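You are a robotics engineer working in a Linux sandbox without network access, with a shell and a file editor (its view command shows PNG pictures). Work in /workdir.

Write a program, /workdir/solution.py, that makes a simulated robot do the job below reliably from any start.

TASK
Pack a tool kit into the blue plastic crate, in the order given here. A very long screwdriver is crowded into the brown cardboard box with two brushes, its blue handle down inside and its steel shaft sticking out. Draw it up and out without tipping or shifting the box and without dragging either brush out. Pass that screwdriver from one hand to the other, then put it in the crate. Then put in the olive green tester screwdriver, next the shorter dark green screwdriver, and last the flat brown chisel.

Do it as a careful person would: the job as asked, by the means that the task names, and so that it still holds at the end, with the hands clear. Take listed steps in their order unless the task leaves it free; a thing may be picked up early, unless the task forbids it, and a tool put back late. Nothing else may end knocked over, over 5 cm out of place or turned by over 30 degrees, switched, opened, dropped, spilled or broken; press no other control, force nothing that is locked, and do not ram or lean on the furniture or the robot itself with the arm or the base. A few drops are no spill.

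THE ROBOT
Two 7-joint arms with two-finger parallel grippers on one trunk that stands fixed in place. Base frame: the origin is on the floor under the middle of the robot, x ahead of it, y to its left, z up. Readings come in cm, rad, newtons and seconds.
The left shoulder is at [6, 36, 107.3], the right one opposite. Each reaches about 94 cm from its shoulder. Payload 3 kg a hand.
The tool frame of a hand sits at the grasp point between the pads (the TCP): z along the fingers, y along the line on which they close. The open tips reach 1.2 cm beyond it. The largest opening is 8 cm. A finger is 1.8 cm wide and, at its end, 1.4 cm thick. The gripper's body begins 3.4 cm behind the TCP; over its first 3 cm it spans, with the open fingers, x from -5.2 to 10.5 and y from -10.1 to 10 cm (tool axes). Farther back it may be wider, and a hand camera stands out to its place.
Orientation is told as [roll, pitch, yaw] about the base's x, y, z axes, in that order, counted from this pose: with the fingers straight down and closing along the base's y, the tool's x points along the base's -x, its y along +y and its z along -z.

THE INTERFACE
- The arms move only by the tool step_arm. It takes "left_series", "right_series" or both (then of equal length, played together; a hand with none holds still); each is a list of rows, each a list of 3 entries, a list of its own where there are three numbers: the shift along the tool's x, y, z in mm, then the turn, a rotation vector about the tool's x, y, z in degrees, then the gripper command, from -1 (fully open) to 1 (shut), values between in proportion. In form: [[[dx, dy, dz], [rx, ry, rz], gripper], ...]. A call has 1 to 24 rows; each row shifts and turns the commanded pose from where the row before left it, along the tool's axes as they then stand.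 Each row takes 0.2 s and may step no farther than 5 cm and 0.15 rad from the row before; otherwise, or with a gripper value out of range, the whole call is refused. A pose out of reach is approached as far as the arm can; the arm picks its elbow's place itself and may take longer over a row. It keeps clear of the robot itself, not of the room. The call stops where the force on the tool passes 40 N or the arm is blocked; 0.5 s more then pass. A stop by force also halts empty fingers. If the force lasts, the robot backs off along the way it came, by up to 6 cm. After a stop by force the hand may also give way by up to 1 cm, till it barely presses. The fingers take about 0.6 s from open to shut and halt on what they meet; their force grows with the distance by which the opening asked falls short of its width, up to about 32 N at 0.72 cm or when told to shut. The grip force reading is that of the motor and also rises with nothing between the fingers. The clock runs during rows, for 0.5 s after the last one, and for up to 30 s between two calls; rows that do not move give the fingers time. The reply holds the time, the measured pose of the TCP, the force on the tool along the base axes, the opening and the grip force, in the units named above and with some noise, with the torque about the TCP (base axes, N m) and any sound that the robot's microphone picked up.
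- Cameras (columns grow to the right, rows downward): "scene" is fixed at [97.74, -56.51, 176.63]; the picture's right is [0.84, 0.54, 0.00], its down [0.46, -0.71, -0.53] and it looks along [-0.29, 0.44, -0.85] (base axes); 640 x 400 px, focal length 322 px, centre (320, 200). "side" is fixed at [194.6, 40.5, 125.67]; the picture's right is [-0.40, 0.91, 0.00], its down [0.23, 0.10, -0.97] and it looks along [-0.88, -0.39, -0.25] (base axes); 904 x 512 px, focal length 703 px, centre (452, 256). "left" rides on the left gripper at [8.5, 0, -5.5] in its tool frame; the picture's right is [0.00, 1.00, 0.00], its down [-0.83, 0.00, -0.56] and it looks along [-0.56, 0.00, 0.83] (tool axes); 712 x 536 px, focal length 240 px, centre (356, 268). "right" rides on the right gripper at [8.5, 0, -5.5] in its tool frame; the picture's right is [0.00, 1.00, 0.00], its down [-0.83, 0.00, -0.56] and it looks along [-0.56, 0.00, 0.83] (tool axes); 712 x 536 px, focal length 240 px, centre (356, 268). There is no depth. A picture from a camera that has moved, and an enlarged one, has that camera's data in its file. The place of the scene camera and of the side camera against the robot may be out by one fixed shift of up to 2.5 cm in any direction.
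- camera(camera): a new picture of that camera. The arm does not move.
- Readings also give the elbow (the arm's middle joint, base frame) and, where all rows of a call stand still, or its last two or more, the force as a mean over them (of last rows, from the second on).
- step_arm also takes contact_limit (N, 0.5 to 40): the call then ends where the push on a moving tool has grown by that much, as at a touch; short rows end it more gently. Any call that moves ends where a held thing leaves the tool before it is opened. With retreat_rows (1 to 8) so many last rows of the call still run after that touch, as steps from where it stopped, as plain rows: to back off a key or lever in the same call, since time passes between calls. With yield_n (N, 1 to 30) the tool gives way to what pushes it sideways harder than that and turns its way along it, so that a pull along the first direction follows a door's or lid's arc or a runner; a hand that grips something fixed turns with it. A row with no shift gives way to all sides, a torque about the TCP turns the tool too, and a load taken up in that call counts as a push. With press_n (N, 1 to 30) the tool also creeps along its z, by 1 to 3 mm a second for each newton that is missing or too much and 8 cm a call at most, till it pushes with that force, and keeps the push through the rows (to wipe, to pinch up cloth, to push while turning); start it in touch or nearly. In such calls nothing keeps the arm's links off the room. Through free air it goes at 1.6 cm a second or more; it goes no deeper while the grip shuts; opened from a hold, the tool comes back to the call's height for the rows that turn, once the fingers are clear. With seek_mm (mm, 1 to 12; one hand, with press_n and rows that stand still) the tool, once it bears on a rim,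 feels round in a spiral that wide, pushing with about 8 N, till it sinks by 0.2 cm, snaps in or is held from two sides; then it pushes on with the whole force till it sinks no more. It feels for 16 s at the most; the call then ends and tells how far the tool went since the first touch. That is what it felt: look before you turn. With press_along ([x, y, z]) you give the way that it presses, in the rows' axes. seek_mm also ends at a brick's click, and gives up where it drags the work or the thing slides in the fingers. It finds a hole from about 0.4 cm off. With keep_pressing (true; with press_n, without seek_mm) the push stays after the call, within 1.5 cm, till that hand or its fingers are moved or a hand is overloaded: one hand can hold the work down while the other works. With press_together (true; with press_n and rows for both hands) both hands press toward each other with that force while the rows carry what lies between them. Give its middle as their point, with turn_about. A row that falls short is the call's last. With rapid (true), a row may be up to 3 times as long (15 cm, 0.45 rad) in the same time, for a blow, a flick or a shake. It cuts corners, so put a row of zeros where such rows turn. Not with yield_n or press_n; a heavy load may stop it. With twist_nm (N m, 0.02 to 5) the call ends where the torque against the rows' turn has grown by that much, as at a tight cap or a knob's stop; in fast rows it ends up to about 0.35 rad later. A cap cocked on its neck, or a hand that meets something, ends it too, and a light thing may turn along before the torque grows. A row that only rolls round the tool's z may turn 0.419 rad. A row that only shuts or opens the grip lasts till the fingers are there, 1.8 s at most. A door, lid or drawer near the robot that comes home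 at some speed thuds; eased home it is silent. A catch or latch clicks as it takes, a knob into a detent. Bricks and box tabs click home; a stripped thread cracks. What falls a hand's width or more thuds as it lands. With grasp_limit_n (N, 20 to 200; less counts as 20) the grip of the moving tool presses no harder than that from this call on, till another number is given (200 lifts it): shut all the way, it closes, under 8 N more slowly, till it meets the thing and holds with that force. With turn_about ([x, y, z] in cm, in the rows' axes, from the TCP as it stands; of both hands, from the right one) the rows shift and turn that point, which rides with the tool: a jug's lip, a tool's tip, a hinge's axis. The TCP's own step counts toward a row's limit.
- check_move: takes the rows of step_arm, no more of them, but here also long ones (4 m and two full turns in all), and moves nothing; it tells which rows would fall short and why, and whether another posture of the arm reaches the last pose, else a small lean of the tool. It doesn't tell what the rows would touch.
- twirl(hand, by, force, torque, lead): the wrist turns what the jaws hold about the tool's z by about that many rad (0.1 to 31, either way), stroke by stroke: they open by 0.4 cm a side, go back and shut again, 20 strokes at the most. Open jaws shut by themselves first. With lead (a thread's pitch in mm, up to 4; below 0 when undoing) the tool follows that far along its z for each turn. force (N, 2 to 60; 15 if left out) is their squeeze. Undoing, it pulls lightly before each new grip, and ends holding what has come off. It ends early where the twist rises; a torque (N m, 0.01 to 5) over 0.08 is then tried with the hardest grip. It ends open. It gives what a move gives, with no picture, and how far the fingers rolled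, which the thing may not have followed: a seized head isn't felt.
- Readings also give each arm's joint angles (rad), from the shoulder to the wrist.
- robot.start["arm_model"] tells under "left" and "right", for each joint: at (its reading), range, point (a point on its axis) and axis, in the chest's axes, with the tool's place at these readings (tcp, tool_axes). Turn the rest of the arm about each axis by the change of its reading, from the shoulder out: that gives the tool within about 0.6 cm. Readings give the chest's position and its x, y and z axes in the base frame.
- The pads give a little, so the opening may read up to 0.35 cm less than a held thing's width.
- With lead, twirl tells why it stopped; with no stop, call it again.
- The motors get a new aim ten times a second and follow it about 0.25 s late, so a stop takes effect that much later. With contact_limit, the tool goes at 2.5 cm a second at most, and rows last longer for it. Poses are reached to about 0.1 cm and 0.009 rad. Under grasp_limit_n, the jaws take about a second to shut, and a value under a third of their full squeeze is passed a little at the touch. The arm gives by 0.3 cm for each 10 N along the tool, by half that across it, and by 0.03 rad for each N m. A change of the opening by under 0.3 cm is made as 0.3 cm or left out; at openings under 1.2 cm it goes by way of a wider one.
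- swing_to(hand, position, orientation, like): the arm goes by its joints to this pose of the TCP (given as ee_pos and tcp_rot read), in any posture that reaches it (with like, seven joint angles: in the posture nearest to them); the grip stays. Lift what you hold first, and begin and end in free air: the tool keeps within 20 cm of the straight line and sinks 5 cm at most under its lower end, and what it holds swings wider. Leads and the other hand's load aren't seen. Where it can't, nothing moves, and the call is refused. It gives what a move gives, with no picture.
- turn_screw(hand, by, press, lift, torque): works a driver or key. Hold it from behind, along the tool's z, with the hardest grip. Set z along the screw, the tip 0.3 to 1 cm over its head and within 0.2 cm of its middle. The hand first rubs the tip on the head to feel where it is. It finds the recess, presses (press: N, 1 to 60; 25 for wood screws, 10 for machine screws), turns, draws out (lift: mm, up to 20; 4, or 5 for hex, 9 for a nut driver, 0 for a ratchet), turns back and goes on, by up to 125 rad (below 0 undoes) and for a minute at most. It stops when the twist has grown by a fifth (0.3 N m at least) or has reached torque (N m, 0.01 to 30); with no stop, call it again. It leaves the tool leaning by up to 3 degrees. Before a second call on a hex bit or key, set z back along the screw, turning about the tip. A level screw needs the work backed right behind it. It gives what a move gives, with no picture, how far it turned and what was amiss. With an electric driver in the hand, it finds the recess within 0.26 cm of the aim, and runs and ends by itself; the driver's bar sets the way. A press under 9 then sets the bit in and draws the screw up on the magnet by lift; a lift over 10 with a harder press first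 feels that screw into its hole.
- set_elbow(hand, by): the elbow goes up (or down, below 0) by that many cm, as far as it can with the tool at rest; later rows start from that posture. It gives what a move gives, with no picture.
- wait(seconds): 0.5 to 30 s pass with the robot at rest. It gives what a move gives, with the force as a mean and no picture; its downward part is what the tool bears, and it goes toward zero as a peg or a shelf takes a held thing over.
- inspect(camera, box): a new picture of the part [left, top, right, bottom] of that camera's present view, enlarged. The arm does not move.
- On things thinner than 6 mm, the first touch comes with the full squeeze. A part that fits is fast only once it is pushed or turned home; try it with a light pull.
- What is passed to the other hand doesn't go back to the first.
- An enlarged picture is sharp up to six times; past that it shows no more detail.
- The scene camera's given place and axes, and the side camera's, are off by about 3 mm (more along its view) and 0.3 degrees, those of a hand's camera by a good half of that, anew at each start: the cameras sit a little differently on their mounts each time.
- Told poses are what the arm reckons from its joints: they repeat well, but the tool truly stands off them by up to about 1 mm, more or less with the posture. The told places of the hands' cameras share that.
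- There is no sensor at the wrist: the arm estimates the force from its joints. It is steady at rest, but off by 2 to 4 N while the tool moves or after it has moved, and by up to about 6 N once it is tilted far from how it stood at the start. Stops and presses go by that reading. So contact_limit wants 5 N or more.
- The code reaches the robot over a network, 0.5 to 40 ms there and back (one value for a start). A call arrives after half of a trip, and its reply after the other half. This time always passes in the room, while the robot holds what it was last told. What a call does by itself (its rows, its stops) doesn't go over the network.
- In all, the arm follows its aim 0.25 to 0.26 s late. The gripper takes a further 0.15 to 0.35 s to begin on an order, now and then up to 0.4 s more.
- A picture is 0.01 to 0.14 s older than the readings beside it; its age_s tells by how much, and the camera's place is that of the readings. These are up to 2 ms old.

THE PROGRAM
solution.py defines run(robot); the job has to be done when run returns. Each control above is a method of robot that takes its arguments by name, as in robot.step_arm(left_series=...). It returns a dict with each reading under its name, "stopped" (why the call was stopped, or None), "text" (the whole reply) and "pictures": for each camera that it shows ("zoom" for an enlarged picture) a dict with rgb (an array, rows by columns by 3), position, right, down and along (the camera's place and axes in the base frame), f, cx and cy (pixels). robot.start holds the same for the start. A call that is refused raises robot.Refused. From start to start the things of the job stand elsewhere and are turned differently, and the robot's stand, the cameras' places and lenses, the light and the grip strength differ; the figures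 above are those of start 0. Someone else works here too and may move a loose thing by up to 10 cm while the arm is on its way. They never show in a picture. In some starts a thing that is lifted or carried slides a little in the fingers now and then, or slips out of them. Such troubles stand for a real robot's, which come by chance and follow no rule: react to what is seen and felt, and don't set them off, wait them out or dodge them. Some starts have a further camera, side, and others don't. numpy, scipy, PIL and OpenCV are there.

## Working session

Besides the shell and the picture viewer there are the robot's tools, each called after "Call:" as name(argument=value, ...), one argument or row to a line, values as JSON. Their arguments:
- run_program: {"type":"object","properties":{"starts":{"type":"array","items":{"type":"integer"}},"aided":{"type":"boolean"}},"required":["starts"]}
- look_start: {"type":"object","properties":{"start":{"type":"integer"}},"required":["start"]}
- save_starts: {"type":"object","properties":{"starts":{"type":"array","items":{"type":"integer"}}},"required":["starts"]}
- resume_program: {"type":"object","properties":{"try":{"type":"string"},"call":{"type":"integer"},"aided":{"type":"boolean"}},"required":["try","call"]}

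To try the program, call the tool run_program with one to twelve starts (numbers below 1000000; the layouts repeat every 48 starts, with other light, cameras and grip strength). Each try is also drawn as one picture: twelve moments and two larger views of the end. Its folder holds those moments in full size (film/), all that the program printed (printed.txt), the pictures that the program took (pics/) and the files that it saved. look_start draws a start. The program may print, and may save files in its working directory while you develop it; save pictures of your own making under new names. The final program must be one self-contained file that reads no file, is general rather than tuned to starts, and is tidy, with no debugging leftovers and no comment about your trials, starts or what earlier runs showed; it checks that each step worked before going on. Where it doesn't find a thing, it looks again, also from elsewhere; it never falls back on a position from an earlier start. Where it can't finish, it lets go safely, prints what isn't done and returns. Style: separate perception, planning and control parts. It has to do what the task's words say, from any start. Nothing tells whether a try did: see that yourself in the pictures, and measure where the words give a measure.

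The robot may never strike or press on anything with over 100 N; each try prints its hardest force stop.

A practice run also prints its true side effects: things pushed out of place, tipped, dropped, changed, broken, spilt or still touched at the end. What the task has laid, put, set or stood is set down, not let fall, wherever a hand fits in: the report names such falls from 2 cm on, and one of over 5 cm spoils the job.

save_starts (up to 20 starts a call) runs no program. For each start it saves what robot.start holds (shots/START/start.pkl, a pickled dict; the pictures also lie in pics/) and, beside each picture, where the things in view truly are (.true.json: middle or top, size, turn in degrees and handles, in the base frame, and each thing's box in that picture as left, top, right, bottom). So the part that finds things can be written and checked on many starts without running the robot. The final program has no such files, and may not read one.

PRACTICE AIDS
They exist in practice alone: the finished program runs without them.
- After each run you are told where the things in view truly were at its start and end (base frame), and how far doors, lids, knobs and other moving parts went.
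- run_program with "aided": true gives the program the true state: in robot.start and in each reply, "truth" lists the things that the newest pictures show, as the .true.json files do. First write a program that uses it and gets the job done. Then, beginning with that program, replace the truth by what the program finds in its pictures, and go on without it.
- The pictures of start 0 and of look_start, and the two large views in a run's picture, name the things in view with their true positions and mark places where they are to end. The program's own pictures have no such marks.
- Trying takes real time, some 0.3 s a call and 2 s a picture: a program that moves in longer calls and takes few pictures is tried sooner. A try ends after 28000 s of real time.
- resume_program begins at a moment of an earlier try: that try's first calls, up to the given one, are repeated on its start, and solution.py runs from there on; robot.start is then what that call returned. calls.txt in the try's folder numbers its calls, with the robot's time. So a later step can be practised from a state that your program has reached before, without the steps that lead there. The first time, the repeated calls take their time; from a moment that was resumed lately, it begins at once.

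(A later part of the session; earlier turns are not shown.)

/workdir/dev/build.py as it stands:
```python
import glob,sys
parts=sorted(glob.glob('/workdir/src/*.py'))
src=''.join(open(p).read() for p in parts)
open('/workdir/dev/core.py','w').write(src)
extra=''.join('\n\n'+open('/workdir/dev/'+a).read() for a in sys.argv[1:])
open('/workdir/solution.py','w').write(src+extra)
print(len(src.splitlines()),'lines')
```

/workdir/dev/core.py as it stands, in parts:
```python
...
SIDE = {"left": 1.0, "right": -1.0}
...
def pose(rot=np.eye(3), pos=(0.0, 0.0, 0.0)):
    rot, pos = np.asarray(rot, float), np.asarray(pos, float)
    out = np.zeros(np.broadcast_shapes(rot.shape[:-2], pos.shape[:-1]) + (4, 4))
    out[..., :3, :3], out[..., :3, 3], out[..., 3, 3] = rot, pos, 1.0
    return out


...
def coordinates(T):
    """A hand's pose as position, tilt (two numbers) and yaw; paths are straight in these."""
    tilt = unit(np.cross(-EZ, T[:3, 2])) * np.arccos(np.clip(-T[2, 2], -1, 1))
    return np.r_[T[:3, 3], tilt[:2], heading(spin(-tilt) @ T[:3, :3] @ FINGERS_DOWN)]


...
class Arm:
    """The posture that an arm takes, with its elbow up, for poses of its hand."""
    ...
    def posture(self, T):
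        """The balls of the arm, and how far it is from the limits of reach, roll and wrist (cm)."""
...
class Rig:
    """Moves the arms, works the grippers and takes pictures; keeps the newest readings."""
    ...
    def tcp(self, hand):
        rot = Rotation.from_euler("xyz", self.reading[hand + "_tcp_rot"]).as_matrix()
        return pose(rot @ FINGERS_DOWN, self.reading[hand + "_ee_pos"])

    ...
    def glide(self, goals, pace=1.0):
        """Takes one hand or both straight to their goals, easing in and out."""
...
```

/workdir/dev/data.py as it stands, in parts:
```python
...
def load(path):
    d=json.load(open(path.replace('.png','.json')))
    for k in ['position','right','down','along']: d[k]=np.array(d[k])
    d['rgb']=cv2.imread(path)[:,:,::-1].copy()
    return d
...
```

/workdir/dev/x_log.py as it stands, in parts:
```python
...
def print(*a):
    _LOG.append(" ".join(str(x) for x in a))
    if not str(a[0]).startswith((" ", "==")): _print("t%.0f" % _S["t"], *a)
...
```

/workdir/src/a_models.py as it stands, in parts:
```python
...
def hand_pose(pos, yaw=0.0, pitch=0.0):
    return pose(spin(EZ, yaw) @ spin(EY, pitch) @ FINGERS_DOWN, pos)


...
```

```bash
cd /workdir && sed -n 15,110p runs/011_start1/log.txt | cut -c1-220
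```

```text
    #11 camera {'camera': 'left'}
    #12 camera {'camera': 'right'}
    #13 t8 l 4r [66.03, 14.03, 120.01] [0.   0.05 0.  ] w 8.0 F [-0.5, -0.6, 1.2]  
    #13 t8 r 4r [66.08, -25.94, 119.98] [-0.    0.05 -0.  ] w 8.0 F [-1.0, 1.6, -0.1]  
    #14 camera {'camera': 'left'}
    #15 camera {'camera': 'right'}
  room level 75.43 crate [70.43 31.18] 87.0 box (array([106.75, -15.75]), 68) 17950 11s
    #16 inspect {'camera': 'left', 'box': [158, 0, 552, 296]}
    #17 inspect {'camera': 'right', 'box': [162, 0, 552, 293]}
  sight long screwdriver [ 81.61 -25.48  76.43] -90 s0.65 v1.00 | [ 81.54 -25.7   76.43] -90 s0.64 v0.78 | [80.72  1.65 76.43] 93 s0.32 v0.94 true ([81.7, -25.6, 76.1], -90.0, 2) 0.2s
  sight tester screwdriver [60.44 -1.89 76.14] 62 s0.70 v1.00 | [60.31 -1.98 76.14] 63 s0.69 v1.00 | [57.76 -6.69 76.14] -119 s0.34 v1.00 true ([60.5, -1.9, 75.7], 63.0, 0) 0.2s
  sight short screwdriver [69.82 -9.99 76.19] -54 s0.67 v1.00 | [69.58 -9.91 76.19] -54 s0.63 v1.00 | [67.14 -6.26 76.19] 125 s0.40 v1.00 true ([69.9, -10.0, 75.8], -54.0, 0) 0.2s
  sight chisel [ 61.33 -22.24  75.98] 96 s0.58 v1.00 | [ 80.78 -30.81  75.98] 90 s0.19 v1.00 | [ 57.64 -42.7   75.98] 176 s0.10 v1.00 true ([61.5, -22.2, 75.5], 96.0, 1) 5.3s
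== fetch long screwdriver
  plan take the long screwdriver [25.94  0.98  0.02  0.01 69.5  -7.67 16.66 -0.25  0.78 -0.79  0.65] cost 2.9 1.4s
  route left 1 0.0s
    #18 t47 l 18r [44.07, 45.98, 115.88] [-0.   -0.51 -1.  ] w 8.0 F [-0.9, 1.1, -0.5]  
  route right 1 0.1s
    #19 t52 r 19r [81.68, -33.24, 87.86] [-0.01 -0.03  1.57] w 3.26 F [0.0, 0.8, 1.1]  
    #20 camera {'camera': 'right'}
  again long screwdriver [ 81.6  -25.48  76.43] -90 s0.62 v1.00 expected [ 81.61 -25.48  76.43] true ([81.7, -25.6, 76.1], -90.0, 2) 0.0s
    #21 t53 r 2r [81.48, -33.28, 85.68] [ 0.   -0.02  1.58] w 3.26 F [0.0, -2.1, -0.7]  
    #22 t56 r 17r c [81.7, -33.06, 77.57] [ 0.   -0.02  1.57] w 3.26 F [0.6, 0.6, -0.2]  
    #23 t60 r 12r c [81.66, -33.06, 76.26] [ 0.   -0.02  1.58] w 3.26 F [1.9, 0.5, 4.4]  
    #24 t60 r 1r [81.6, -33.04, 76.26] [ 0.   -0.02  1.57] w 2.38 F [-0.7, -0.3, 0.0] stopped in row 1 (right hand): the force on the tool passed its limit at 40 N (the readings are from after the 
    #25 t62 r 1r [81.59, -33.04, 76.25] [ 0.   -0.02  1.57] w 3.28 F [-0.2, 0.2, -0.4]  
Setback: the fingers closed to 2.4 cm, not on the long screwdriver.
== recover
    #26 t63 r 1r [81.59, -33.04, 76.25] [ 0.   -0.02  1.57] w 3.28 F [-0.3, 0.2, -0.4]  
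    #27 t66 r 16r c [81.64, -33.2, 84.27] [ 0.   -0.02  1.57] w 3.28 F [0.0, 1.4, -2.2]  
== fetch long screwdriver
  plan take the long screwdriver [ 22.75  -0.67   0.33  -0.    62.2  -10.4   22.18  -1.41  -0.45   0.78   0.48] cost 3.0 1.5s
  route right 2 0.1s
    #28 t74 r 20r [81.56, -33.3, 85.75] [0.17 0.   0.  ] w 3.28 F [-0.2, 0.1, -0.5]  
    #29 t79 r 20r [81.62, -33.38, 87.4] [ 0.    0.33 -1.57] w 3.28 F [-0.7, 1.0, -1.5]  
    #30 camera {'camera': 'right'}
  again long screwdriver [ 82.11 -24.18  76.43] -91 s0.66 v0.50 expected [ 81.6  -25.48  76.43] true ([82.1, -25.6, 76.0], -91.0, 23) 0.0s
    #31 t80 r 2r [81.95, -31.38, 85.46] [ 0.    0.33 -1.6 ] w 3.28 F [-1.2, 1.7, -0.9]  
    #32 t84 r 17r c [81.95, -28.55, 77.8] [ 0.    0.33 -1.59] w 3.28 F [0.2, 0.6, 0.4]  
    #33 t87 r 12r c [82.07, -28.53, 76.47] [ 0.    0.33 -1.59] w 3.28 F [-0.7, 0.7, -0.7] stopped in row 12 (right hand): the force on the tool changed by as much as was asked; the commanded pose now  
    #34 t88 r 2r [82.07, -28.53, 76.57] [ 0.    0.33 -1.59] w 3.28 F [1.2, -0.4, -0.7]  
    #35 t89 r 1r [82.07, -28.53, 76.57] [ 0.    0.33 -1.59] w 0.64 F [1.0, -0.6, -0.7]  
    #36 t91 r 7r c [82.05, -28.51, 80.06] [-0.    0.33 -1.59] w 0.64 F [-0.4, 0.6, -3.3]  
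  plan look [52.88 -4.16 91.9  -0.71 -0.6 ] cost 1.5 0.3s
  route left 1 0.7s
    #37 t97 l 20r [52.9, -4.11, 91.93] [ 0.   -0.6  -0.72] w 8.0 F [-1.8, 0.9, 1.7]  
    #38 inspect {'camera': 'left', 'box': [263, 148, 563, 373]}
  held long screwdriver expected [ 82.13 -24.17  79.54] seen [ 82.1  -25.63  79.4 ] -91 s0.64 v0.94 turn 0.0 true ([82.1, -25.5, 79.5], -91.0, 23) 0.2s
== hand_over
  plan pass the long screwdriver [ 68.35 -11.63  10.6   -1.26  -0.29   0.76   0.29] cost 2.6 1.3s
  route right 1 0.1s
    #39 t101 r 10r [71.67, -21.32, 86.39] [-0.3   0.28 -1.35] w 0.64 F [2.2, 0.6, -4.2]  
Setback: there is no clear route for the left hand.
== recover
    #40 t103 l 1r [52.94, -4.18, 91.94] [ 0.   -0.6  -0.72] w 8.0 F [-2.5, 1.4, 0.3]  
    #41 t107 l 17r c [49.52, -1.27, 98.46] [ 0.   -0.6  -0.72] w 8.0 F [-0.6, 0.5, 1.4]  
== hand_over
  plan pass the long screwdriver [ 65.5  -13.72   9.36  -1.37  -0.46   0.63   0.35] cost 2.3 0.9s
  route right 1 0.1s
    #42 t110 r 5r [67.93, -23.71, 85.12] [-0.48  0.26 -1.5 ] w 0.64 F [2.2, 3.2, -3.2]  
  route left 2 0.1s
    #43 t113 l 13r [51.7, -3.73, 97.17] [ 0.52 -0.19 -1.7 ] w 6.4 F [-0.7, 2.2, 0.4]  
    #44 t116 l 13r [53.98, -6.32, 95.87] [ 0.38  0.4  -2.53] w 6.4 F [-1.8, 1.7, 0.9]  
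    #45 t119 l 13r [56.23, -8.87, 94.59] [-0.3   0.49  2.66] w 6.4 F [-0.3, 0.2, 1.9]  
    #46 t122 l 13r [58.37, -11.31, 93.32] [-0.64 -0.05  1.81] w 6.4 F [-1.1, 2.4, 1.4]  
    #47 inspect {'camera': 'left', 'box': [17, 0, 694, 509]}
  held long screwdriver expected [ 67.01 -20.98  84.43] seen [ 66.99 -21.2   84.29] -79 s0.53 v0.25 turn 1.4 true ([67.1, -20.9, 84.5], -78.0, 49) 2.2s
    #48 t126 l 2r [59.55, -11.13, 91.63] [-0.63 -0.06  1.81] w 6.4 F [-2.0, 0.0, 2.5]  
    #49 t130 l 18r c [64.6, -9.39, 84.35] [-0.63 -0.06  1.81] w 6.4 F [-1.7, -0.2, 3.3]  
    #50 t131 l 1r [64.62, -9.39, 84.36] [-0.63 -0.06  1.81] w 2.99 F [-1.6, 0.2, 3.3]  
    #51 t132 r 1r [67.92, -23.71, 85.11] [-0.48  0.26 -1.5 ] w 4.14 F [1.8, 2.2, -2.0]  
    #52 t137 r 22r c [73.09, -25.95, 94.52] [-0.48  0.26 -1.5 ] w 4.14 F [1.4, 2.6, -1.6]  
== stow
  plan lay the long screwdriver in the crate [-10.48   2.69  -0.47   0.15  -0.03  -0.05] cost 2.0 0.4s
  route right 2 0.0s
    #53 t142 r 19r [58.6, -35.96, 105.26] [ 0.29  0.17 -0.2 ] w 8.0 F [0.4, 1.8, -1.0]  
    #54 t146 r 18r [44.05, -45.97, 115.98] [ 0.  -0.5  1. ] w 8.0 F [-1.2, 1.0, 0.1]  
  route left 4 0.4s
    #55 t148 l 3r [64.66, -9.42, 87.33] [-0.63 -0.06  1.81] w 2.99 F [-3.0, 0.7, -0.3]  
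    #56 t153 l 23r [63.94, -6.62, 87.39] [-0.14  0.2   2.98] w 2.99 F [-1.7, 2.5, -0.6]  
    #57 t155 l 7r [64.07, -6.67, 99.55] [-0.14  0.2   2.98] w 2.99 F [-1.8, -1.7, -1.9]  
    #58 t160 l 22r [67.25, 20.88, 99.39] [-0.15 -0.07 -2.09] w 2.99 F [-1.0, -0.9, -0.4]  
  plan look [ 80.33 -14.05 103.04   1.71  -0.99] cost 1.6 0.2s
  route right 1 0.1s
    #59 t164 r 18r [80.25, -13.93, 103.05] [ 0.01 -0.98  1.7 ] w 8.0 F [1.1, 1.3, -0.4]  
    #60 inspect {'camera': 'right', 'box': [234, 160, 519, 375]}
  held long screwdriver expected [73.2  31.14 99.42] seen [73.08 30.84 99.71] 60 s0.78 v0.76 turn 1.0 true ([72.8, 31.1, 99.4], 61.0, 77) 0.2s
    #61 t173 l 24r c [67.18, 20.81, 78.94] [-0.15 -0.07 -2.09] w 2.99 F [-0.6, -0.4, -0.3]  
    #62 t176 l 12r c [67.21, 20.82, 77.97] [-0.15 -0.08 -2.08] w 2.99 F [-1.8, 1.4, 1.2] stopped in row 10 (left hand): the force on the tool changed by as much as was asked; the commanded pose now l 
    #63 t177 l 2r [67.17, 20.85, 78.17] [-0.15 -0.08 -2.08] w 2.99 F [-2.1, 1.7, -0.5]  
    #64 t178 l 1r [67.19, 20.84, 78.19] [-0.15 -0.08 -2.08] w 4.5 F [-1.9, 1.3, 1.4]  
    #65 t187 l 24r c [67.23, 20.78, 99.31] [-0.15 -0.06 -2.08] w 4.5 F [-2.5, -1.2, -1.5]  
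    #66 camera {'camera': 'left'}
  sight long screwdriver  true ([72.9, 31.1, 77.2], 62.0, 68) 0.0s
  again long screwdriver [72.5  30.82 77.25] 62 s0.42 v0.65 expected [73.03 31.16 77.25] true ([72.9, 31.1, 77.2], 62.0, 68) 0.1s
The long screwdriver is in the crate.
```

```bash
cd /workdir && grep -n "fetch chisel" runs/011_start4/log.txt | head -3; awk '/fetch chisel/{f=1} f' runs/011_start4/log.txt | head -70 | cut -c1-220; grep -h "room level" runs/01[01]*/log.txt
```

```text
183:== fetch chisel
== fetch chisel
  plan take the chisel [ 5.56 -0.65  0.44 -0.    1.08 -4.79  1.8  -0.05  0.11 -3.54] cost 1.5 0.9s
  route right 1 0.1s
    #112 t308 r 20r [44.03, -46.03, 115.97] [-0.  -0.5  1. ] w 7.99 F [-1.4, 1.7, -1.6]  
  route left 3 0.4s
    #113 t310 l 3r [84.05, 31.38, 100.48] [-0.    0.06  1.46] w 4.73 F [-0.3, -0.3, 1.2]  
    #114 t315 l 22r [58.44, -23.54, 100.42] [-0.    0.43  1.11] w 4.73 F [1.4, 0.2, 2.8]  
    #115 t317 l 6r [58.35, -23.66, 86.58] [0.   0.44 1.11] w 4.73 F [1.9, -0.3, 1.5]  
    #116 camera {'camera': 'left'}
  again chisel [ 55.77 -28.61  75.56] 63 s0.56 v1.00 expected [ 56.14 -28.17  75.56] true ([55.6, -28.5, 75.5], -117.0, 1) 0.0s
    #117 t318 l 2r [57.81, -24.81, 84.71] [0.   0.44 1.1 ] w 4.73 F [-0.3, 0.2, 1.1]  
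    #118 t322 l 17r c [56.02, -28.19, 77.33] [0.   0.44 1.09] w 4.73 F [0.8, -0.7, 3.5]  
    #119 t324 l 12r c [55.99, -28.17, 76.5] [-0.    0.43  1.09] w 4.73 F [0.6, -1.0, 2.1] stopped in row 11 (left hand): the force on the tool changed by as much as was asked; the commanded pose now l 
    #120 t325 l 2r [56.03, -28.17, 76.59] [-0.01  0.44  1.09] w 4.73 F [0.5, -0.5, 1.7]  
    #121 t327 l 1r [56.02, -28.17, 76.59] [-0.01  0.44  1.09] w 2.11 F [0.2, -0.7, 1.6]  
    #122 t329 l 7r c [56.02, -28.18, 80.03] [-0.01  0.44  1.09] w 2.11 F [1.1, -0.7, -0.5]  
== stow
  plan lay the chisel in the crate [ 0.57 -5.04  1.82 -0.    0.15 -4.  ] cost 2.2 0.5s
  route left 5 0.9s
    #123 t331 l 3r [56.04, -28.21, 83.05] [-0.01  0.44  1.09] w 2.11 F [0.7, -0.1, -1.3]  
    #124 t334 l 10r [61.17, -9.04, 83.14] [-0.01  0.44  1.09] w 2.11 F [0.8, -1.3, -0.2]  
    #125 t336 l 9r [60.97, -9.23, 100.84] [-0.01  0.44  1.09] w 2.11 F [1.3, 0.5, -0.6]  
    #126 t341 l 19r [87.39, 21.95, 101.03] [-0.01  0.58  1.85] w 2.06 F [0.3, -0.8, -0.2]  
    #127 t342 l 3r [87.19, 21.91, 96.88] [-0.    0.59  1.86] w 2.06 F [0.0, -0.3, 1.0]  
  plan look [ 50.32  -5.47 122.47   0.64  -0.54] cost 1.2 0.1s
  route right 1 0.0s
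    #128 t346 r 15r [50.41, -5.49, 122.48] [ 0.01 -0.55  0.63] w 7.99 F [-1.6, -2.5, -2.2]  
    #129 inspect {'camera': 'right', 'box': [291, 212, 412, 303]}
  held chisel expected [87.37 21.32 95.94] seen [86.28 24.98 98.53] 107 s0.60 v0.18 turn 51.1 true ([87.4, 21.3, 95.6], -74.0, 9) 0.6s
== stow
  plan lay the chisel in the crate [ 6.29 -5.78  2.44  0.04 -0.36  0.56] cost 11.1 0.5s
  route left 3 0.1s
    #130 t351 l 18r [90.58, 21.5, 96.88] [0.06 0.96 2.54] w 2.06 F [1.4, -0.1, -1.1]  
    #131 t352 l 2r [90.62, 21.58, 96.86] [0.06 0.97 2.53] w 2.06 F [2.8, -0.2, -0.3]  
    #132 t353 l 2r [92.94, 21.42, 96.94] [0.07 0.96 2.55] w 2.06 F [0.4, 0.5, -2.4]  
  plan look [ 78.11 -12.95 112.11   1.24  -0.73] cost 2.6 0.3s
  route right 1 0.1s
    #133 t356 r 12r [78.12, -12.85, 112.19] [-0.01 -0.72  1.25] w 7.99 F [-1.0, 0.0, -2.2]  
    #134 inspect {'camera': 'right', 'box': [291, 210, 412, 301]}
  held chisel expected [90.08 23.58 97.3 ] seen [91.16 22.89 99.65] 135 s0.65 v0.18 turn 54.1 true ([93.9, 20.7, 96.0], -36.0, 30) 0.6s
== stow
== lay_nearer
Setback: there is no clear way to lay the chisel on the bench.
== recover
== stow
== lay_nearer
Setback: there is no clear way to lay the chisel on the bench.
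== recover
== stow
== lay_nearer
Setback: there is no clear way to lay the chisel on the bench.
== recover
== stow
== lay_nearer
Setback: there is no clear way to lay the chisel on the bench.
== recover
== stow
== lay_nearer
Setback: there is no clear way to lay the chisel on the bench.
== recover
== stow
== lay_nearer
Setback: there is no clear way to lay the chisel on the bench.
== recover
== stow
== lay_nearer
Setback: there is no clear way to lay the chisel on the bench.
== recover
== stow
== lay_nearer
  room level 75.43 crate [70.43 31.18] 87.0 box (array([106.75, -15.75]), 68) 17950 11s
  room level 74.81 crate [76.84 22.91] 0.0 box (array([87.25, -3.75]), 158) 18901 9s
  room level 75.40 crate [82.78 20.84] 12.1 box (array([ 98.25, -31.25]), 172) 15233 11s
  room level 75.23 crate [74.59 30.19] 95.9 box (array([ 97.25, -22.5 ]), 162) 17699 10s
  room level 74.37 crate [86.48 27.01] 2.1 box (array([85.  , -1.75]), 114) 19828 11s
  room level 74.50 crate [74.64 24.13] 27.1 box (array([ 93.75, -24.25]), 4) 15951 11s
```

```bash
cd /workdir && awk '/fetch chisel/{f=1} f' runs/011_start9/log.txt | head -70 | cut -c1-220; cat runs/011_start12/calls.txt | sed -n 25,30p | cut -c1-600; grep -B3 -A3 "fell short" runs/011_start13/log.txt | cut -c1-200
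```

```text
== fetch chisel
  plan take the chisel [ 5.9  -0.32  0.25  0.07 -1.04  4.72 -2.29 -0.13 -0.   -0.37] cost 1.5 1.0s
  route right 1 0.1s
    #104 t278 r 15r [43.97, -46.08, 115.99] [-0.  -0.5  1. ] w 8.01 F [0.7, 0.2, 1.1]  
  route left 3 0.1s
    #105 t282 l 18r [66.28, -3.38, 96.69] [ 0.03  0.08 -2.9 ] w 4.93 F [-3.0, -0.1, 1.2]  
    #106 t286 l 18r [50.28, -30.78, 96.73] [0.   0.25 2.01] w 4.93 F [0.5, 1.6, -0.8]  
    #107 t288 l 5r [50.46, -30.87, 87.19] [-0.    0.25  2.01] w 4.93 F [0.1, 1.8, 1.1]  
    #108 camera {'camera': 'left'}
  again chisel [ 51.7  -34.16  75.57] 111 s0.55 v1.00 expected [ 51.86 -34.03  75.57] true ([51.7, -34.1, 75.5], -69.0, 1) 0.0s
    #109 t289 l 2r [50.6, -31.37, 85.22] [0.   0.25 2.  ] w 4.93 F [0.2, 0.4, -0.5]  
    #110 t293 l 17r c [51.34, -33.39, 77.37] [0.   0.25 2.01] w 4.93 F [1.1, -0.2, 2.1]  
    #111 t296 l 12r c [51.34, -33.42, 76.41] [-0.    0.24  2.01] w 4.93 F [-0.7, -1.9, 1.0] stopped in row 11 (left hand): the force on the tool changed by as much as was asked; the commanded pose now l 
    #112 t296 l 2r [51.34, -33.43, 76.5] [-0.    0.24  2.01] w 4.93 F [0.1, -1.4, 1.1]  
    #113 t298 l 1r [51.34, -33.44, 76.53] [-0.    0.24  2.01] w 2.1 F [-0.5, -1.0, 1.7]  
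    #114 t300 l 7r c [51.38, -33.44, 79.98] [-0.    0.24  2.01] w 2.1 F [-0.7, 1.0, -1.5]  
== stow
  plan lay the chisel in the crate [-1.14  4.59 -2.3  -0.14 -0.05 -4.  ] cost 2.5 0.4s
  route left 4 0.9s
    #115 t306 l 21r [53.86, -19.87, 80.03] [-0.    0.01 -3.06] w 2.1 F [0.8, -1.9, -1.8]  
    #116 t311 l 21r [56.33, -6.22, 79.99] [-0.14  0.2  -1.86] w 2.1 F [0.6, -0.3, 0.6]  
    #117 t313 l 8r [56.52, -6.28, 96.48] [-0.14  0.2  -1.85] w 2.1 F [0.1, 0.6, -4.2]  
    #118 t317 l 17r [71.62, 27.66, 96.4] [-0.15  0.2  -1.86] w 2.1 F [-2.2, -0.8, -2.3]  
  plan look [ 32.     5.09 114.19   0.52  -0.67] cost 1.4 0.1s
  route right 1 0.0s
    #119 t321 r 19r [33.53, -1.72, 114.4] [-0.01 -0.64  0.58] w 8.01 F [1.1, 0.8, 0.8]  
Setback: the right hand fell short.
== recover
== stow
  plan lay the chisel in the crate [-2.25  4.78 -0.85  0.11  0.05 -3.28] cost 1.3 0.5s
  route left 1 0.1s
    #120 t326 l 23r [70.43, 27.41, 96.52] [ 0.11  0.29 -0.35] w 2.1 F [-1.0, 2.1, -1.9]  
  plan look [ 33.88  -1.9  114.18   0.68  -0.65] cost 0.3 0.2s
    #121 inspect {'camera': 'right', 'box': [317, 224, 438, 315]}
  held chisel expected [69.68 27.81 95.63] seen [73.12 26.06 98.93] -31 s0.63 v0.18 turn 60.0 true ([69.7, 27.8, 95.5], 159.0, 6) 0.5s
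== stow
  plan lay the chisel in the crate [-6.06  8.94 -1.05 -0.02 -0.39 -2.66] cost 6.0 0.3s
  route left 1 0.1s
    #122 t331 l 12r [65.19, 29.26, 97.06] [-0.02  0.9  -0.6 ] w 2.1 F [-1.0, -0.4, -2.1]  
  plan look [ 32.07   1.55 113.34   0.61  -0.66] cost 1.9 0.3s
    #123 inspect {'camera': 'right', 'box': [318, 227, 439, 318]}
  held chisel expected [68.4  27.14 97.34] seen [68.61 27.01 97.46] -33 s0.83 v0.11 turn 0.1 true ([64.1, 30.0, 96.7], 146.0, 37) 0.6s
    #124 t339 l 24r c [65.36, 29.13, 82.38] [-0.03  0.88 -0.61] w 2.1 F [-1.1, -1.1, 0.0] stopped in row 22 (left hand): the arm was blocked (forearm on something outside); the commanded pose is now t 
    #125 t340 l 7r c [65.81, 28.99, 82.02] [-0.02  0.86 -0.61] w 2.1 F [-0.7, 0.2, -2.8] stopped in row 4 (left hand): the arm was blocked (forearm on something outside); the commanded pose is now th 
Setback: the left hand was held up 3.0 cm short.
== recover
== stow
  plan lay the chisel in the crate [-10.08  -2.26   0.31   0.03  -0.39  -4.  ] cost 6.6 0.4s
  route left 2 0.3s
    #126 t343 l 8r [65.75, 28.95, 97.09] [-0.02  0.87 -0.6 ] w 2.1 F [-1.8, 0.1, -2.3]  
    #127 t347 l 17r [66.29, 23.25, 97.11] [-0.    0.69  0.1 ] w 2.1 F [-0.9, 1.5, -1.8]  
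    #128 t351 l 18r [66.69, 17.52, 97.1] [0.04 0.9  0.82] w 2.1 F [-0.3, 2.3, -2.4]  
  plan look [ 76.32 -10.87 109.41   1.78  -0.73] cost 2.9 0.4s
  route right 1 0.1s
    #129 t356 r 22r [76.31, -10.8, 109.42] [ 0.   -0.73  1.78] w 8.01 F [1.9, -0.1, 0.6]  
    #130 inspect {'camera': 'right', 'box': [296, 207, 431, 309]}
  held chisel expected [69.4  20.25 97.38] seen [69.05 19.86 98.66] 44 s0.81 v0.14 turn 13.7 true ([65.9, 16.6, 96.7], -133.0, 38) 0.6s
== stow
  plan lay the chisel in the crate [-10.16  -2.01   0.2    0.11  -0.39   1.96] cost 20.6 0.4s
  route left 1 0.1s
    #131 t359 l 5r [66.49, 17.78, 96.7] [0.23 1.13 0.93] w 2.1 F [-3.1, -1.3, -3.7]  
  plan look [ 75.82 -13.1  106.41   1.76  -0.83] cost 1.9 0.2s
    #132 inspect {'camera': 'right', 'box': [298, 208, 432, 309]}
  held chisel expected [69.24 20.1  97.42] seen [69.25 20.11 97.43] 39 s0.81 v0.14 turn 0.1 true ([65.5, 16.9, 96.7], -131.0, 52) 0.6s
    #133 t367 l 24r c [66.49, 17.75, 80.6] [0.24 1.13 0.94] w 2.1 F [-1.4, 2.9, -1.1] stopped in row 24 (left hand): the force on the tool changed by as much as was asked; the commanded pose now l 
    #134 t368 l 2r c [66.5, 17.76, 80.55] [0.23 1.13 0.92] w 2.1 F [-2.7, 0.9, -1.8] stopped in row 2 (left hand): the force on the tool changed by as much as was asked; the commanded pose now li 
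    #135 t370 l 1r [66.5, 17.77, 80.55] [0.23 1.13 0.92] w 3.71 F [-2.3, 0.7, -1.4]  
    #136 t377 l 24r c [66.5, 17.6, 96.78] [0.23 1.12 0.92] w 3.71 F [-2.7, 2.0, -1.8]  
    #137 camera {'camera': 'left'}
  sight chisel [64.57 16.16 76.78] 48 s0.49 v0.91 | [67.71 20.8  76.78] 134 s0.00 v1.00 | [64.44 19.29 76.78] 28 s0.00 v1.00 true ([64.5, 16.0, 76.7], -132.0, 1) 0.3s
25 62.4 s step_arm
26 64.3 s step_arm
27 67.4 s step_arm
28 71.5 s step_arm
29 75.1 s step_arm
30 77.6 s step_arm
  plan look [ 32.    21.   102.12  -0.83  -0.68] cost 1.4 0.3s
  route left 1 0.1s
    #27 t68 l 12r [35.03, 27.16, 105.53] [ 0.01 -0.63 -0.88] w 8.01 F [-1.4, -0.7, -1.3]  
Setback: the left hand fell short.
== recover
== hand_over
  plan pass the long screwdriver [72.28 -8.79 11.72 -2.26 -0.9   0.51  0.53] cost 2.5 1.1s
```

View /workdir/runs/011_start4/film.png

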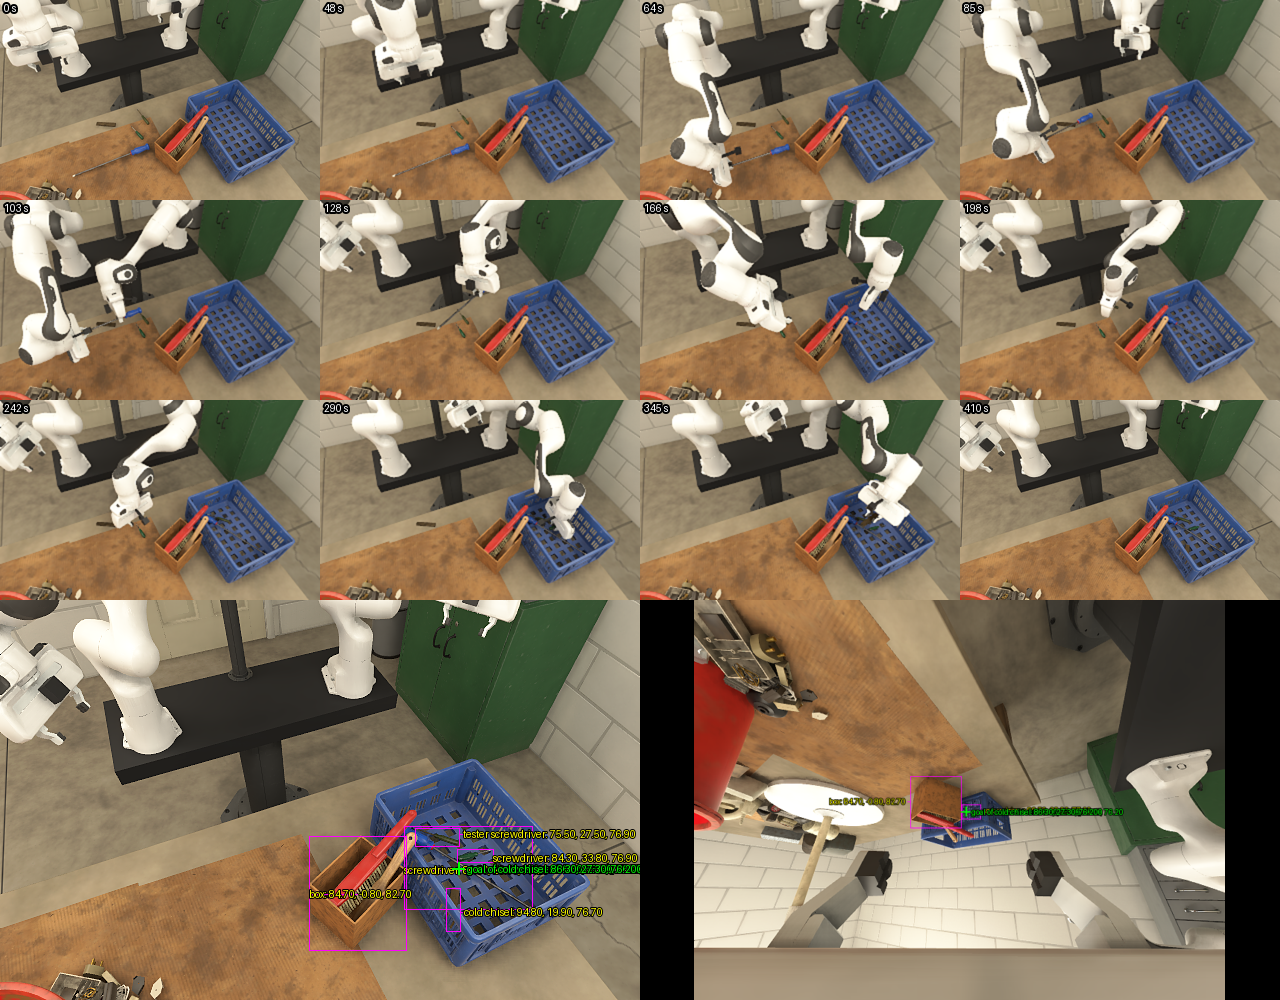

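```bash
cd /workdir && cat > dev/t_post.py <<'EOF'
import sys,pickle,glob
sys.path.insert(0,'/workdir/dev')
from core import *
np.set_printoptions(precision=2,suppress=True,linewidth=200)
s=pickle.load(open('/workdir/shots/0/start.pkl','rb'))
chest=pose(np.array(s['chest axes']).T,s['chest position'])
arms={h:Arm(h,s['arm_model'][h],chest) for h in SIDE}
for h in SIDE:
    m=s['arm_model'][h]; print(h,'range',m['range'],'at',m['at']); print(np.array(m['point'])); print(np.array(m['axis']))
rows=[]
for f in sorted(glob.glob('/workdir/runs/'+sys.argv[1]+'/rec.pkl')):
    for r in pickle.load(open(f,'rb')):
        if r[0]=='posture':
            _,h,T,q,el=r
            balls,lim=arms[h].posture(T)
            e=balls[-4,:3]; w=balls[3,:3]
            rows.append((np.linalg.norm(e-el),f.split('/')[3],h,coordinates(T),np.array(q),e-el,lim,np.linalg.norm(w-arms[h].shoulder)))
rows.sort(key=lambda r:-r[0])
print(len(rows),np.percentile([r[0] for r in rows],[50,75,90,97]))
for r in rows[:25]: print('%.1f'%r[0],*r[1:-1],'span %.1f'%r[-1])
for h in SIDE:
    Q=np.array([r[4] for r in rows if r[2]==h]); print(h,Q.min(0),Q.max(0))
rows.sort(key=lambda r:r[-1])
for r in rows[:8]: print('%.1f'%r[0],*r[1:-1],'span %.1f'%r[-1])
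EOF
python3 dev/t_post.py '011*'
```

```text
left range [[-2.86234, 2.86234], [-1.72788, 1.72788], [-2.86234, 2.86234], [0.10472, 3.03687], [-2.86234, 2.86234], [-0.57596, 3.12414], [-3.64774, 2.07694]] at [0.23387, 0.13753, 0.07871, 1.47812, -0.01082, 1.52646, 0.31206]
[[ 6.   36.    0.  ]
 [ 6.   36.    0.  ]
 [10.21 35.   31.3 ]
 [17.99 32.48 30.17]
 [54.87 20.67 36.71]
 [54.87 20.67 36.71]
 [63.25 17.97 26.01]]
[[ 0.    0.   -1.  ]
 [ 0.23  0.97  0.  ]
 [-0.13  0.03 -0.99]
 [ 0.31  0.95 -0.01]
 [-0.95  0.31  0.04]
 [ 0.31  0.95  0.  ]
 [ 0.   -0.    1.  ]]
right range [[-2.86234, 2.86234], [-1.72788, 1.72788], [-2.86234, 2.86234], [0.10472, 3.03687], [-2.86234, 2.86234], [-0.57596, 3.12414], [-3.64774, 2.07694]] at [0.01431, -0.37629, 0.07645, 2.14239, 0.02862, 1.3741, 0.07976]
[[  6.   -36.     0.  ]
 [  6.   -36.     0.  ]
 [ -5.61 -36.17  29.39]
 [  2.03 -35.43  32.41]
 [ 41.16 -32.06  33.01]
 [ 41.16 -32.06  33.01]
 [ 49.93 -31.35  22.31]]
[[ 0.    0.    1.  ]
 [-0.01  1.    0.  ]
 [-0.37 -0.01  0.93]
 [-0.09  1.   -0.03]
 [ 0.98  0.08 -0.2 ]
 [-0.08  1.    0.  ]
 [ 0.    0.   -1.  ]]
281 [ 5.2  11.78 18.28 29.96]
43.4 011_start12 left [ 36.12  27.64 103.56  -0.48  -0.4   -1.13] [-1.03 -1.72  0.91  3.03  1.56  1.89 -1.9 ] [-11.51  34.79  23.23] [53.44 21.65  4.73] span 18.5
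38.2 011_start12 left [ 44.04  46.05 115.94  -0.43  -0.27  -1.  ] [-2.2   1.34  2.17  2.44 -0.66  1.34 -0.64] [  2.77 -32.88  19.31] [32.52 20.23  8.19] span 39.4
38.0 011_start13 left [ 35.03  27.16 105.53  -0.48  -0.41  -0.87] [-0.88 -1.61  0.78  3.03  1.42  1.73 -1.59] [-8.94 33.14 16.4 ] [53.49 24.87  5.45] span 18.4
36.1 011_start12 left [ 42.26 -21.52 104.85  -0.48  -0.4   -1.13] [-0.87 -1.43  1.42  1.97  1.75  1.14 -0.92] [21.79 16.59 23.48] [21.99 19.67  2.17] span 49.9
31.7 011_start4 right [ 34.99   7.51 112.86   0.32  -0.63   0.47] [-0.3  -1.08  1.22  2.43  1.09  0.71 -0.15] [ 21.6  -17.56  15.17] [33.03  9.96  3.45] span 38.9
31.7 011_start12 left [ 35.34  31.65 103.41  -0.5   -0.39  -0.92] [-0.98 -1.42  0.75  3.04  1.36  1.66 -1.83] [-11.36  27.01  12.01] [53.3 22.1  5.5] span 18.6
30.8 011_start13 left [ 65.04  -9.26 105.35  -0.19  -0.5   -2.21] [-1.44 -1.45  1.42  1.64  1.6   1.21 -2.19] [11.71 19.58 20.67] [13.85 23.11  4.66] span 58.1
30.7 011_start13 left [64.9  -9.4  96.2  -0.19 -0.5  -2.21] [-1.42 -1.46  1.6   1.69  1.65  1.02 -2.23] [15.   18.23 19.67] [14.92 24.21  3.01] span 57.0
30.5 011_start13 left [64.74 -7.65 92.75 -0.21 -0.44 -1.96] [-1.43 -1.44  1.67  1.72  1.69  1.02 -2.04] [15.46 18.23 18.89] [15.94 25.54  2.62] span 56.0
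29.2 011_start12 left [ 38.82  24.14 116.06  -0.29  -0.46  -1.92] [-1.94  1.33  2.46  2.77 -0.89  1.13 -0.91] [-15.67 -22.4   10.27] [43.97 19.03  7.03] span 28.0
28.0 011_start12 left [ 39.15  24.19 105.11  -0.3   -0.45  -1.93] [-2.03  1.28  2.18  2.96 -1.17  0.89 -0.87] [-10.76 -22.22  13.14] [50.93 17.54  4.16] span 21.0
27.0 011_start9 right [ 33.53  -1.72 114.4    0.34  -0.53   0.58] [-0.06 -1.06  0.92  2.64  0.98  0.79 -0.34] [ 17.07 -18.16  10.47] [39.93 14.37  4.54] span 32.0
26.5 011_start4 left [ 43.97  46.02 115.96  -0.42  -0.28  -1.  ] [-2.49  1.    2.28  2.48 -0.3   1.15 -0.94] [  5.76 -24.15   9.33] [32.67 20.29  8.19] span 39.3
26.3 011_start13 left [49.84  1.21 87.38  0.   -0.12 -3.1 ] [-1.2  -0.97  1.85  2.16  1.16  0.93 -3.12] [16.01 17.39 11.56] [26.48 13.49  4.69] span 45.4
25.3 011_start13 left [49.89  1.18 96.46  0.01 -0.12 -3.1 ] [-1.09 -0.9   1.64  2.15  0.99  1.06 -3.05] [13.76 18.2  11.01] [25.58 13.26  6.41] span 46.3
24.4 011_start13 left [54.91 -0.49 96.42  0.01 -0.12 -3.09] [-1.28 -0.95  1.72  1.96  1.    1.11 -3.04] [12.58 17.72 11.01] [20.66 12.95  6.83] span 51.3
22.4 011_start13 left [65.05 -8.16 84.62 -0.05 -0.14 -1.42] [-1.65 -1.4   1.82  1.44  1.41  1.21 -1.34] [11.89 13.65 13.13] [ 9.7  28.05  6.34] span 62.2
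21.9 011_start13 left [72.32 33.24 98.35  0.12  0.17 -0.89] [-2.2  -1.22  1.65  1.43  1.03  1.65 -1.36] [-0.94 17.87 12.65] [ 9.27 28.59  9.52] span 62.7
21.3 011_start13 left [67.11 14.98 98.62  0.08  0.14 -1.88] [-1.87 -1.1   1.72  1.54  0.98  1.58 -2.07] [ 4.22 17.78 11.01] [11.17 21.21  9.43] span 60.8
19.8 011_start4 left [56.57 -2.14 79.79  0.01  0.11 -2.37] [-0.22  1.09  1.01  1.73 -0.97  1.05 -1.21] [ -9.51 -15.37   8.21] [15.02 18.51  6.86] span 56.9
19.5 011_start13 left [62.12 -3.61 87.32 -0.01  0.04 -2.86] [-1.7  -1.14  1.97  1.54  1.11  1.27 -2.79] [ 9.93 13.97  9.35] [11.43 13.71  7.75] span 60.5
19.4 011_start13 left [ 52.99 -17.56  87.35   0.06  -0.07  -2.46] [-1.47 -1.22  1.93  1.45  1.08  1.24 -2.08] [12.93 10.53  9.98] [ 9.52 21.24  7.78] span 62.4
19.0 011_start9 left [ 53.71 -10.42  87.26   0.16  -0.05  -1.85] [-1.49 -1.06  2.03  1.62  0.85  1.15 -1.5 ] [12.57 11.59  8.35] [12.46 27.03  7.88] span 59.5
18.9 011_start13 left [76.02 37.69 96.57  0.04 -0.01 -2.29] [-2.3  -1.07  1.85  1.48  1.    1.34 -2.8 ] [-1.29 16.54  9.15] [10.07 13.66  8.55] span 61.9
18.8 011_start9 left [70.43 27.41 96.52  0.2   0.24 -0.37] [-2.13 -1.09  1.83  1.44  0.79  1.57 -0.66] [ 1.66 16.19  9.38] [ 8.95 22.16  9.65] span 63.0
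left [-2.68 -1.72 -0.67  0.7  -1.31 -0.1  -3.64] [1.37 1.34 2.54 3.04 1.75 2.37 2.02]
right [-0.93 -1.08 -0.41  0.89 -0.31  0.59 -1.9 ] [0.45 1.13 1.22 2.71 1.11 1.71 1.46]
38.0 011_start13 left [ 35.03  27.16 105.53  -0.48  -0.41  -0.87] [-0.88 -1.61  0.78  3.03  1.42  1.73 -1.59] [-8.94 33.14 16.4 ] [53.49 24.87  5.45] span 18.4
43.4 011_start12 left [ 36.12  27.64 103.56  -0.48  -0.4   -1.13] [-1.03 -1.72  0.91  3.03  1.56  1.89 -1.9 ] [-11.51  34.79  23.23] [53.44 21.65  4.73] span 18.5
31.7 011_start12 left [ 35.34  31.65 103.41  -0.5   -0.39  -0.92] [-0.98 -1.42  0.75  3.04  1.36  1.66 -1.83] [-11.36  27.01  12.01] [53.3 22.1  5.5] span 18.6
28.0 011_start12 left [ 39.15  24.19 105.11  -0.3   -0.45  -1.93] [-2.03  1.28  2.18  2.96 -1.17  0.89 -0.87] [-10.76 -22.22  13.14] [50.93 17.54  4.16] span 21.0
14.1 011_start10 left [ 32.01  10.4  105.92  -0.35  -0.44  -0.67] [ 0.32 -0.94  0.64  2.98  0.84  0.55 -0.43] [ 9.2  10.11  3.48] [50.43 18.18  3.72] span 21.5
13.2 011_start9 left [ 31.96   5.5  106.68  -0.35  -0.43  -0.69] [ 0.35 -0.79  0.65  2.88  0.7   0.47 -0.27] [9.65 8.57 2.91] [46.51 16.56  3.52] span 25.4
11.7 011_start4 left [ 33.6    5.94 107.42  -0.35  -0.41  -0.7 ] [ 0.35 -0.75  0.58  2.85  0.64  0.48 -0.3 ] [8.18 8.04 2.19] [45.52 18.01  3.74] span 26.4
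29.2 011_start12 left [ 38.82  24.14 116.06  -0.29  -0.46  -1.92] [-1.94  1.33  2.46  2.77 -0.89  1.13 -0.91] [-15.67 -22.4   10.27] [43.97 19.03  7.03] span 28.0
```

```bash
cd /workdir && cat > dev/x_elbow.py <<'EOF'
np.set_printoptions(precision=2, suppress=True, linewidth=200)
def run(robot):
    rig = Rig(robot)
    def state(tag, h="left"):
        T = rig.tcp(h); balls, lim = rig.arms[h].posture(T)
        print(tag, "t%.0f" % rig.reading["t"], coordinates(T), np.array(rig.reading[h + "_joint angles"]), "elbow err", balls[-4, :3] - rig.reading[h + "_elbow"])
    def go(*a, h="left", fix=False):
        try: rig.glide({h: hand_pose(*a)})
        except Setback as e: print(e, rig.reading["text"][:400])
        state("go ", h)
        if fix: elbow(h)
    def elbow(h="left"):
        try:
            rig.reading = robot.set_elbow(hand=h, by=30)
            state("  elbow", h); print("      ", rig.reading["stopped"], rig.reading["text"][:160].replace("\n", " | "))
        except robot.Refused as e: print("refused", e)
    for fix in (True, False):
        go((66, 14, 120), 0, 0.05, fix=fix)
        go((44, 46, 116), -1.0, -0.5, fix=fix)
        go((55, -5, 105), -2.2, -0.3, fix=fix)
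        go((55, 0, 105), -3.0, 0.1, fix=fix)
        go((70, 30, 105), -1.0, 0.1, fix=fix)
        go((52, 30, 105), 1.0, 0.1, fix=fix)
        go((55, 0, 105), 1.6, 0.3, fix=fix)
        go((44, 46, 116), -1.0, -0.5, fix=fix)
        go((35, 25, 106), -0.85, -0.68, fix=fix)
        go((65, -5, 105), -2.2, -0.3, fix=fix)
    r = robot.check_move(left_series=[[[0, 0, -50], [0, 0, 0], -1], [[-900, 0, 0], [0, 0, 0], -1]])
    print(r.keys(), r["text"])
    elbow(); elbow()
    go((66, 14, 120), 0, 0.05, fix=True)
    rig.reading = robot.swing_to(hand="left", position=[66, 14, 120], orientation=[0, 0.05, 0], like=[0.3, 0.2, 0, 1.5, 0, 1.5, 0.3]); state("swing"); print(rig.reading["text"])
EOF
python3 dev/build.py x_elbow.py
```

```text
1775 lines
```

Call:
run_program(
  starts=[13],
  aided=true,
)

```text
start 13: the program ran to its end; ended at 116 s after 40 calls; force stops 0; side effects: none; picture: runs/012_start13/film.png
truly, at the start (base frame, cm): screwdriver middle [76.7, -25.6, 76.1], turned -90.0 degrees; resale crate top [74.9, 30.5, 76.2], turned -84.0 degrees; tester screwdriver middle [58.4, -4.5, 75.7], turned -164.0 degrees; screwdriver middle [54.0, 1.7, 75.8], turned 3.0 degrees; cold chisel middle [52.8, -16.9, 75.5], turned -141.0 degrees; box middle [98.2, -22.4, 82.5], turned -18.0 degrees
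truly, at the end (base frame, cm): screwdriver middle [76.7, -25.6, 76.1], turned -90.0 degrees; resale crate top [74.9, 30.5, 76.2], turned -84.0 degrees; tester screwdriver middle [58.4, -4.5, 75.7], turned -164.0 degrees; screwdriver middle [54.0, 1.7, 75.8], turned 3.0 degrees; cold chisel middle [52.8, -16.9, 75.5], turned -141.0 degrees; box middle [98.2, -22.4, 82.5], turned -18.0 degrees; plastic crate middle [74.9, 30.5, 83.5], turned -84.0 degrees
-0.08, 0.12]
left_gripper_width: 8.01
left_finger_force: 0.1
left_joint angles: [-1.581, -1.15, 1.485, 1.656, 1.419, 1.726, -2.093]
left_elbow: [14.5, 7.51, 120.8]
left hand out of reach, approached as far as the arm can: row 18 (row 18: the arm would meet the oth
go  t99 [ 60.45  -0.29 105.14  -0.28   0.08  -2.  ] [-1.58 -1.15  1.49  1.66  1.42  1.73 -2.09] elbow err [ 6.51 19.94 14.24]
dict_keys(['stopped', 'text', 'left hand would fall short', 'truth', 'pictures']) left hand would fall short: row 2 (row 2: the arm would meet the other arm; short by 83.0 cm and 0.0 rad; no clear posture reaches the last pose from here)
  elbow t102 [ 60.44  -0.3  105.18  -0.28   0.09  -2.  ] [-2.03 -0.38  2.46  1.72  0.59  1.13 -1.78] elbow err [2.53 4.96 0.71]
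       None t: 101.5 | left_ee_pos: [60.44, -0.3, 105.18] | left_tcp_rot: [0.04, -0.295, -2.002] | left_ft_force: [-2.2, 0.6, -2.3] | left_moment: [-0.08, -0.25, 0.15] | left_gripper
  elbow t103 [ 60.4   -0.35 105.15  -0.28   0.09  -2.  ] [-2.3  -0.32  2.77  1.74  0.46  1.09 -1.71] elbow err [1.34 2.44 0.21]
       None t: 102.7 | left_ee_pos: [60.4, -0.35, 105.15] | left_tcp_rot: [0.04, -0.295, -2.002] | left_ft_force: [-2.1, -0.1, -0.7] | left_moment: [-0.02, -0.33, 0.19] | left_grippe
go  t109 [ 65.98  14.02 119.92  -0.01   0.05   0.  ] [-2.02 -0.49  2.07  1.32  0.44  1.62  0.11] elbow err [1.68 7.6  1.81]
  elbow t111 [ 65.99  13.98 119.9   -0.     0.05  -0.  ] [-2.45 -0.32  2.71  1.33  0.15  1.56  0.27] elbow err [0.77 2.47 0.2 ]
       None t: 110.6 | left_ee_pos: [65.99, 13.98, 119.9] | left_tcp_rot: [-0.004, 0.049, -0.002] | left_ft_force: [0.3, -0.2, -2.2] | left_moment: [0.1, 0.22, 0.09] | left_gripper_w
swing t116 [ 66.    14.   120.03  -0.     0.05   0.  ] [0.33 0.3  0.02 1.33 0.01 1.56 0.35] elbow err [-0.05 -0.11 -0.01]
t: 116.0
left_ee_pos: [66.0, 14.0, 120.03]
left_tcp_rot: [-0.004, 0.047, 0.004]
left_ft_force: [-1.5, 0.9, -0.2]
left_moment: [0.1, -0.04, 0.12]
left_gripper_width: 8.01
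left_finger_force: 0.0
left_joint angles: [0.33, 0.298, 0.019, 1.33, 0.014, 1.557, 0.353]
left_elbow: [22.21, 30.3, 135.11]
right_ee_pos: [59.38, -16.64, 118.43]
right_tcp_rot: [-0.002, 0.0, 0.002]
right_ft_force: [2.7, -1.4, 0.4]
right_moment: [0.29, 0.68, 0.22]
right_gripper_width: 8.01
right_finger_force: 0.1
right_joint angles: [0.262, 0.016, 0.087, 1.756, -0.003, 1.37, 0.347]
right_elbow: [14.21, -32.99, 138.79]
chest position: [0.0, -0.02, 107.31]
chest axes: [[1.0, 0.0, 0.0], [0.0, 1.0, 0.0], [0.0, 0.0, 1.0]]
```

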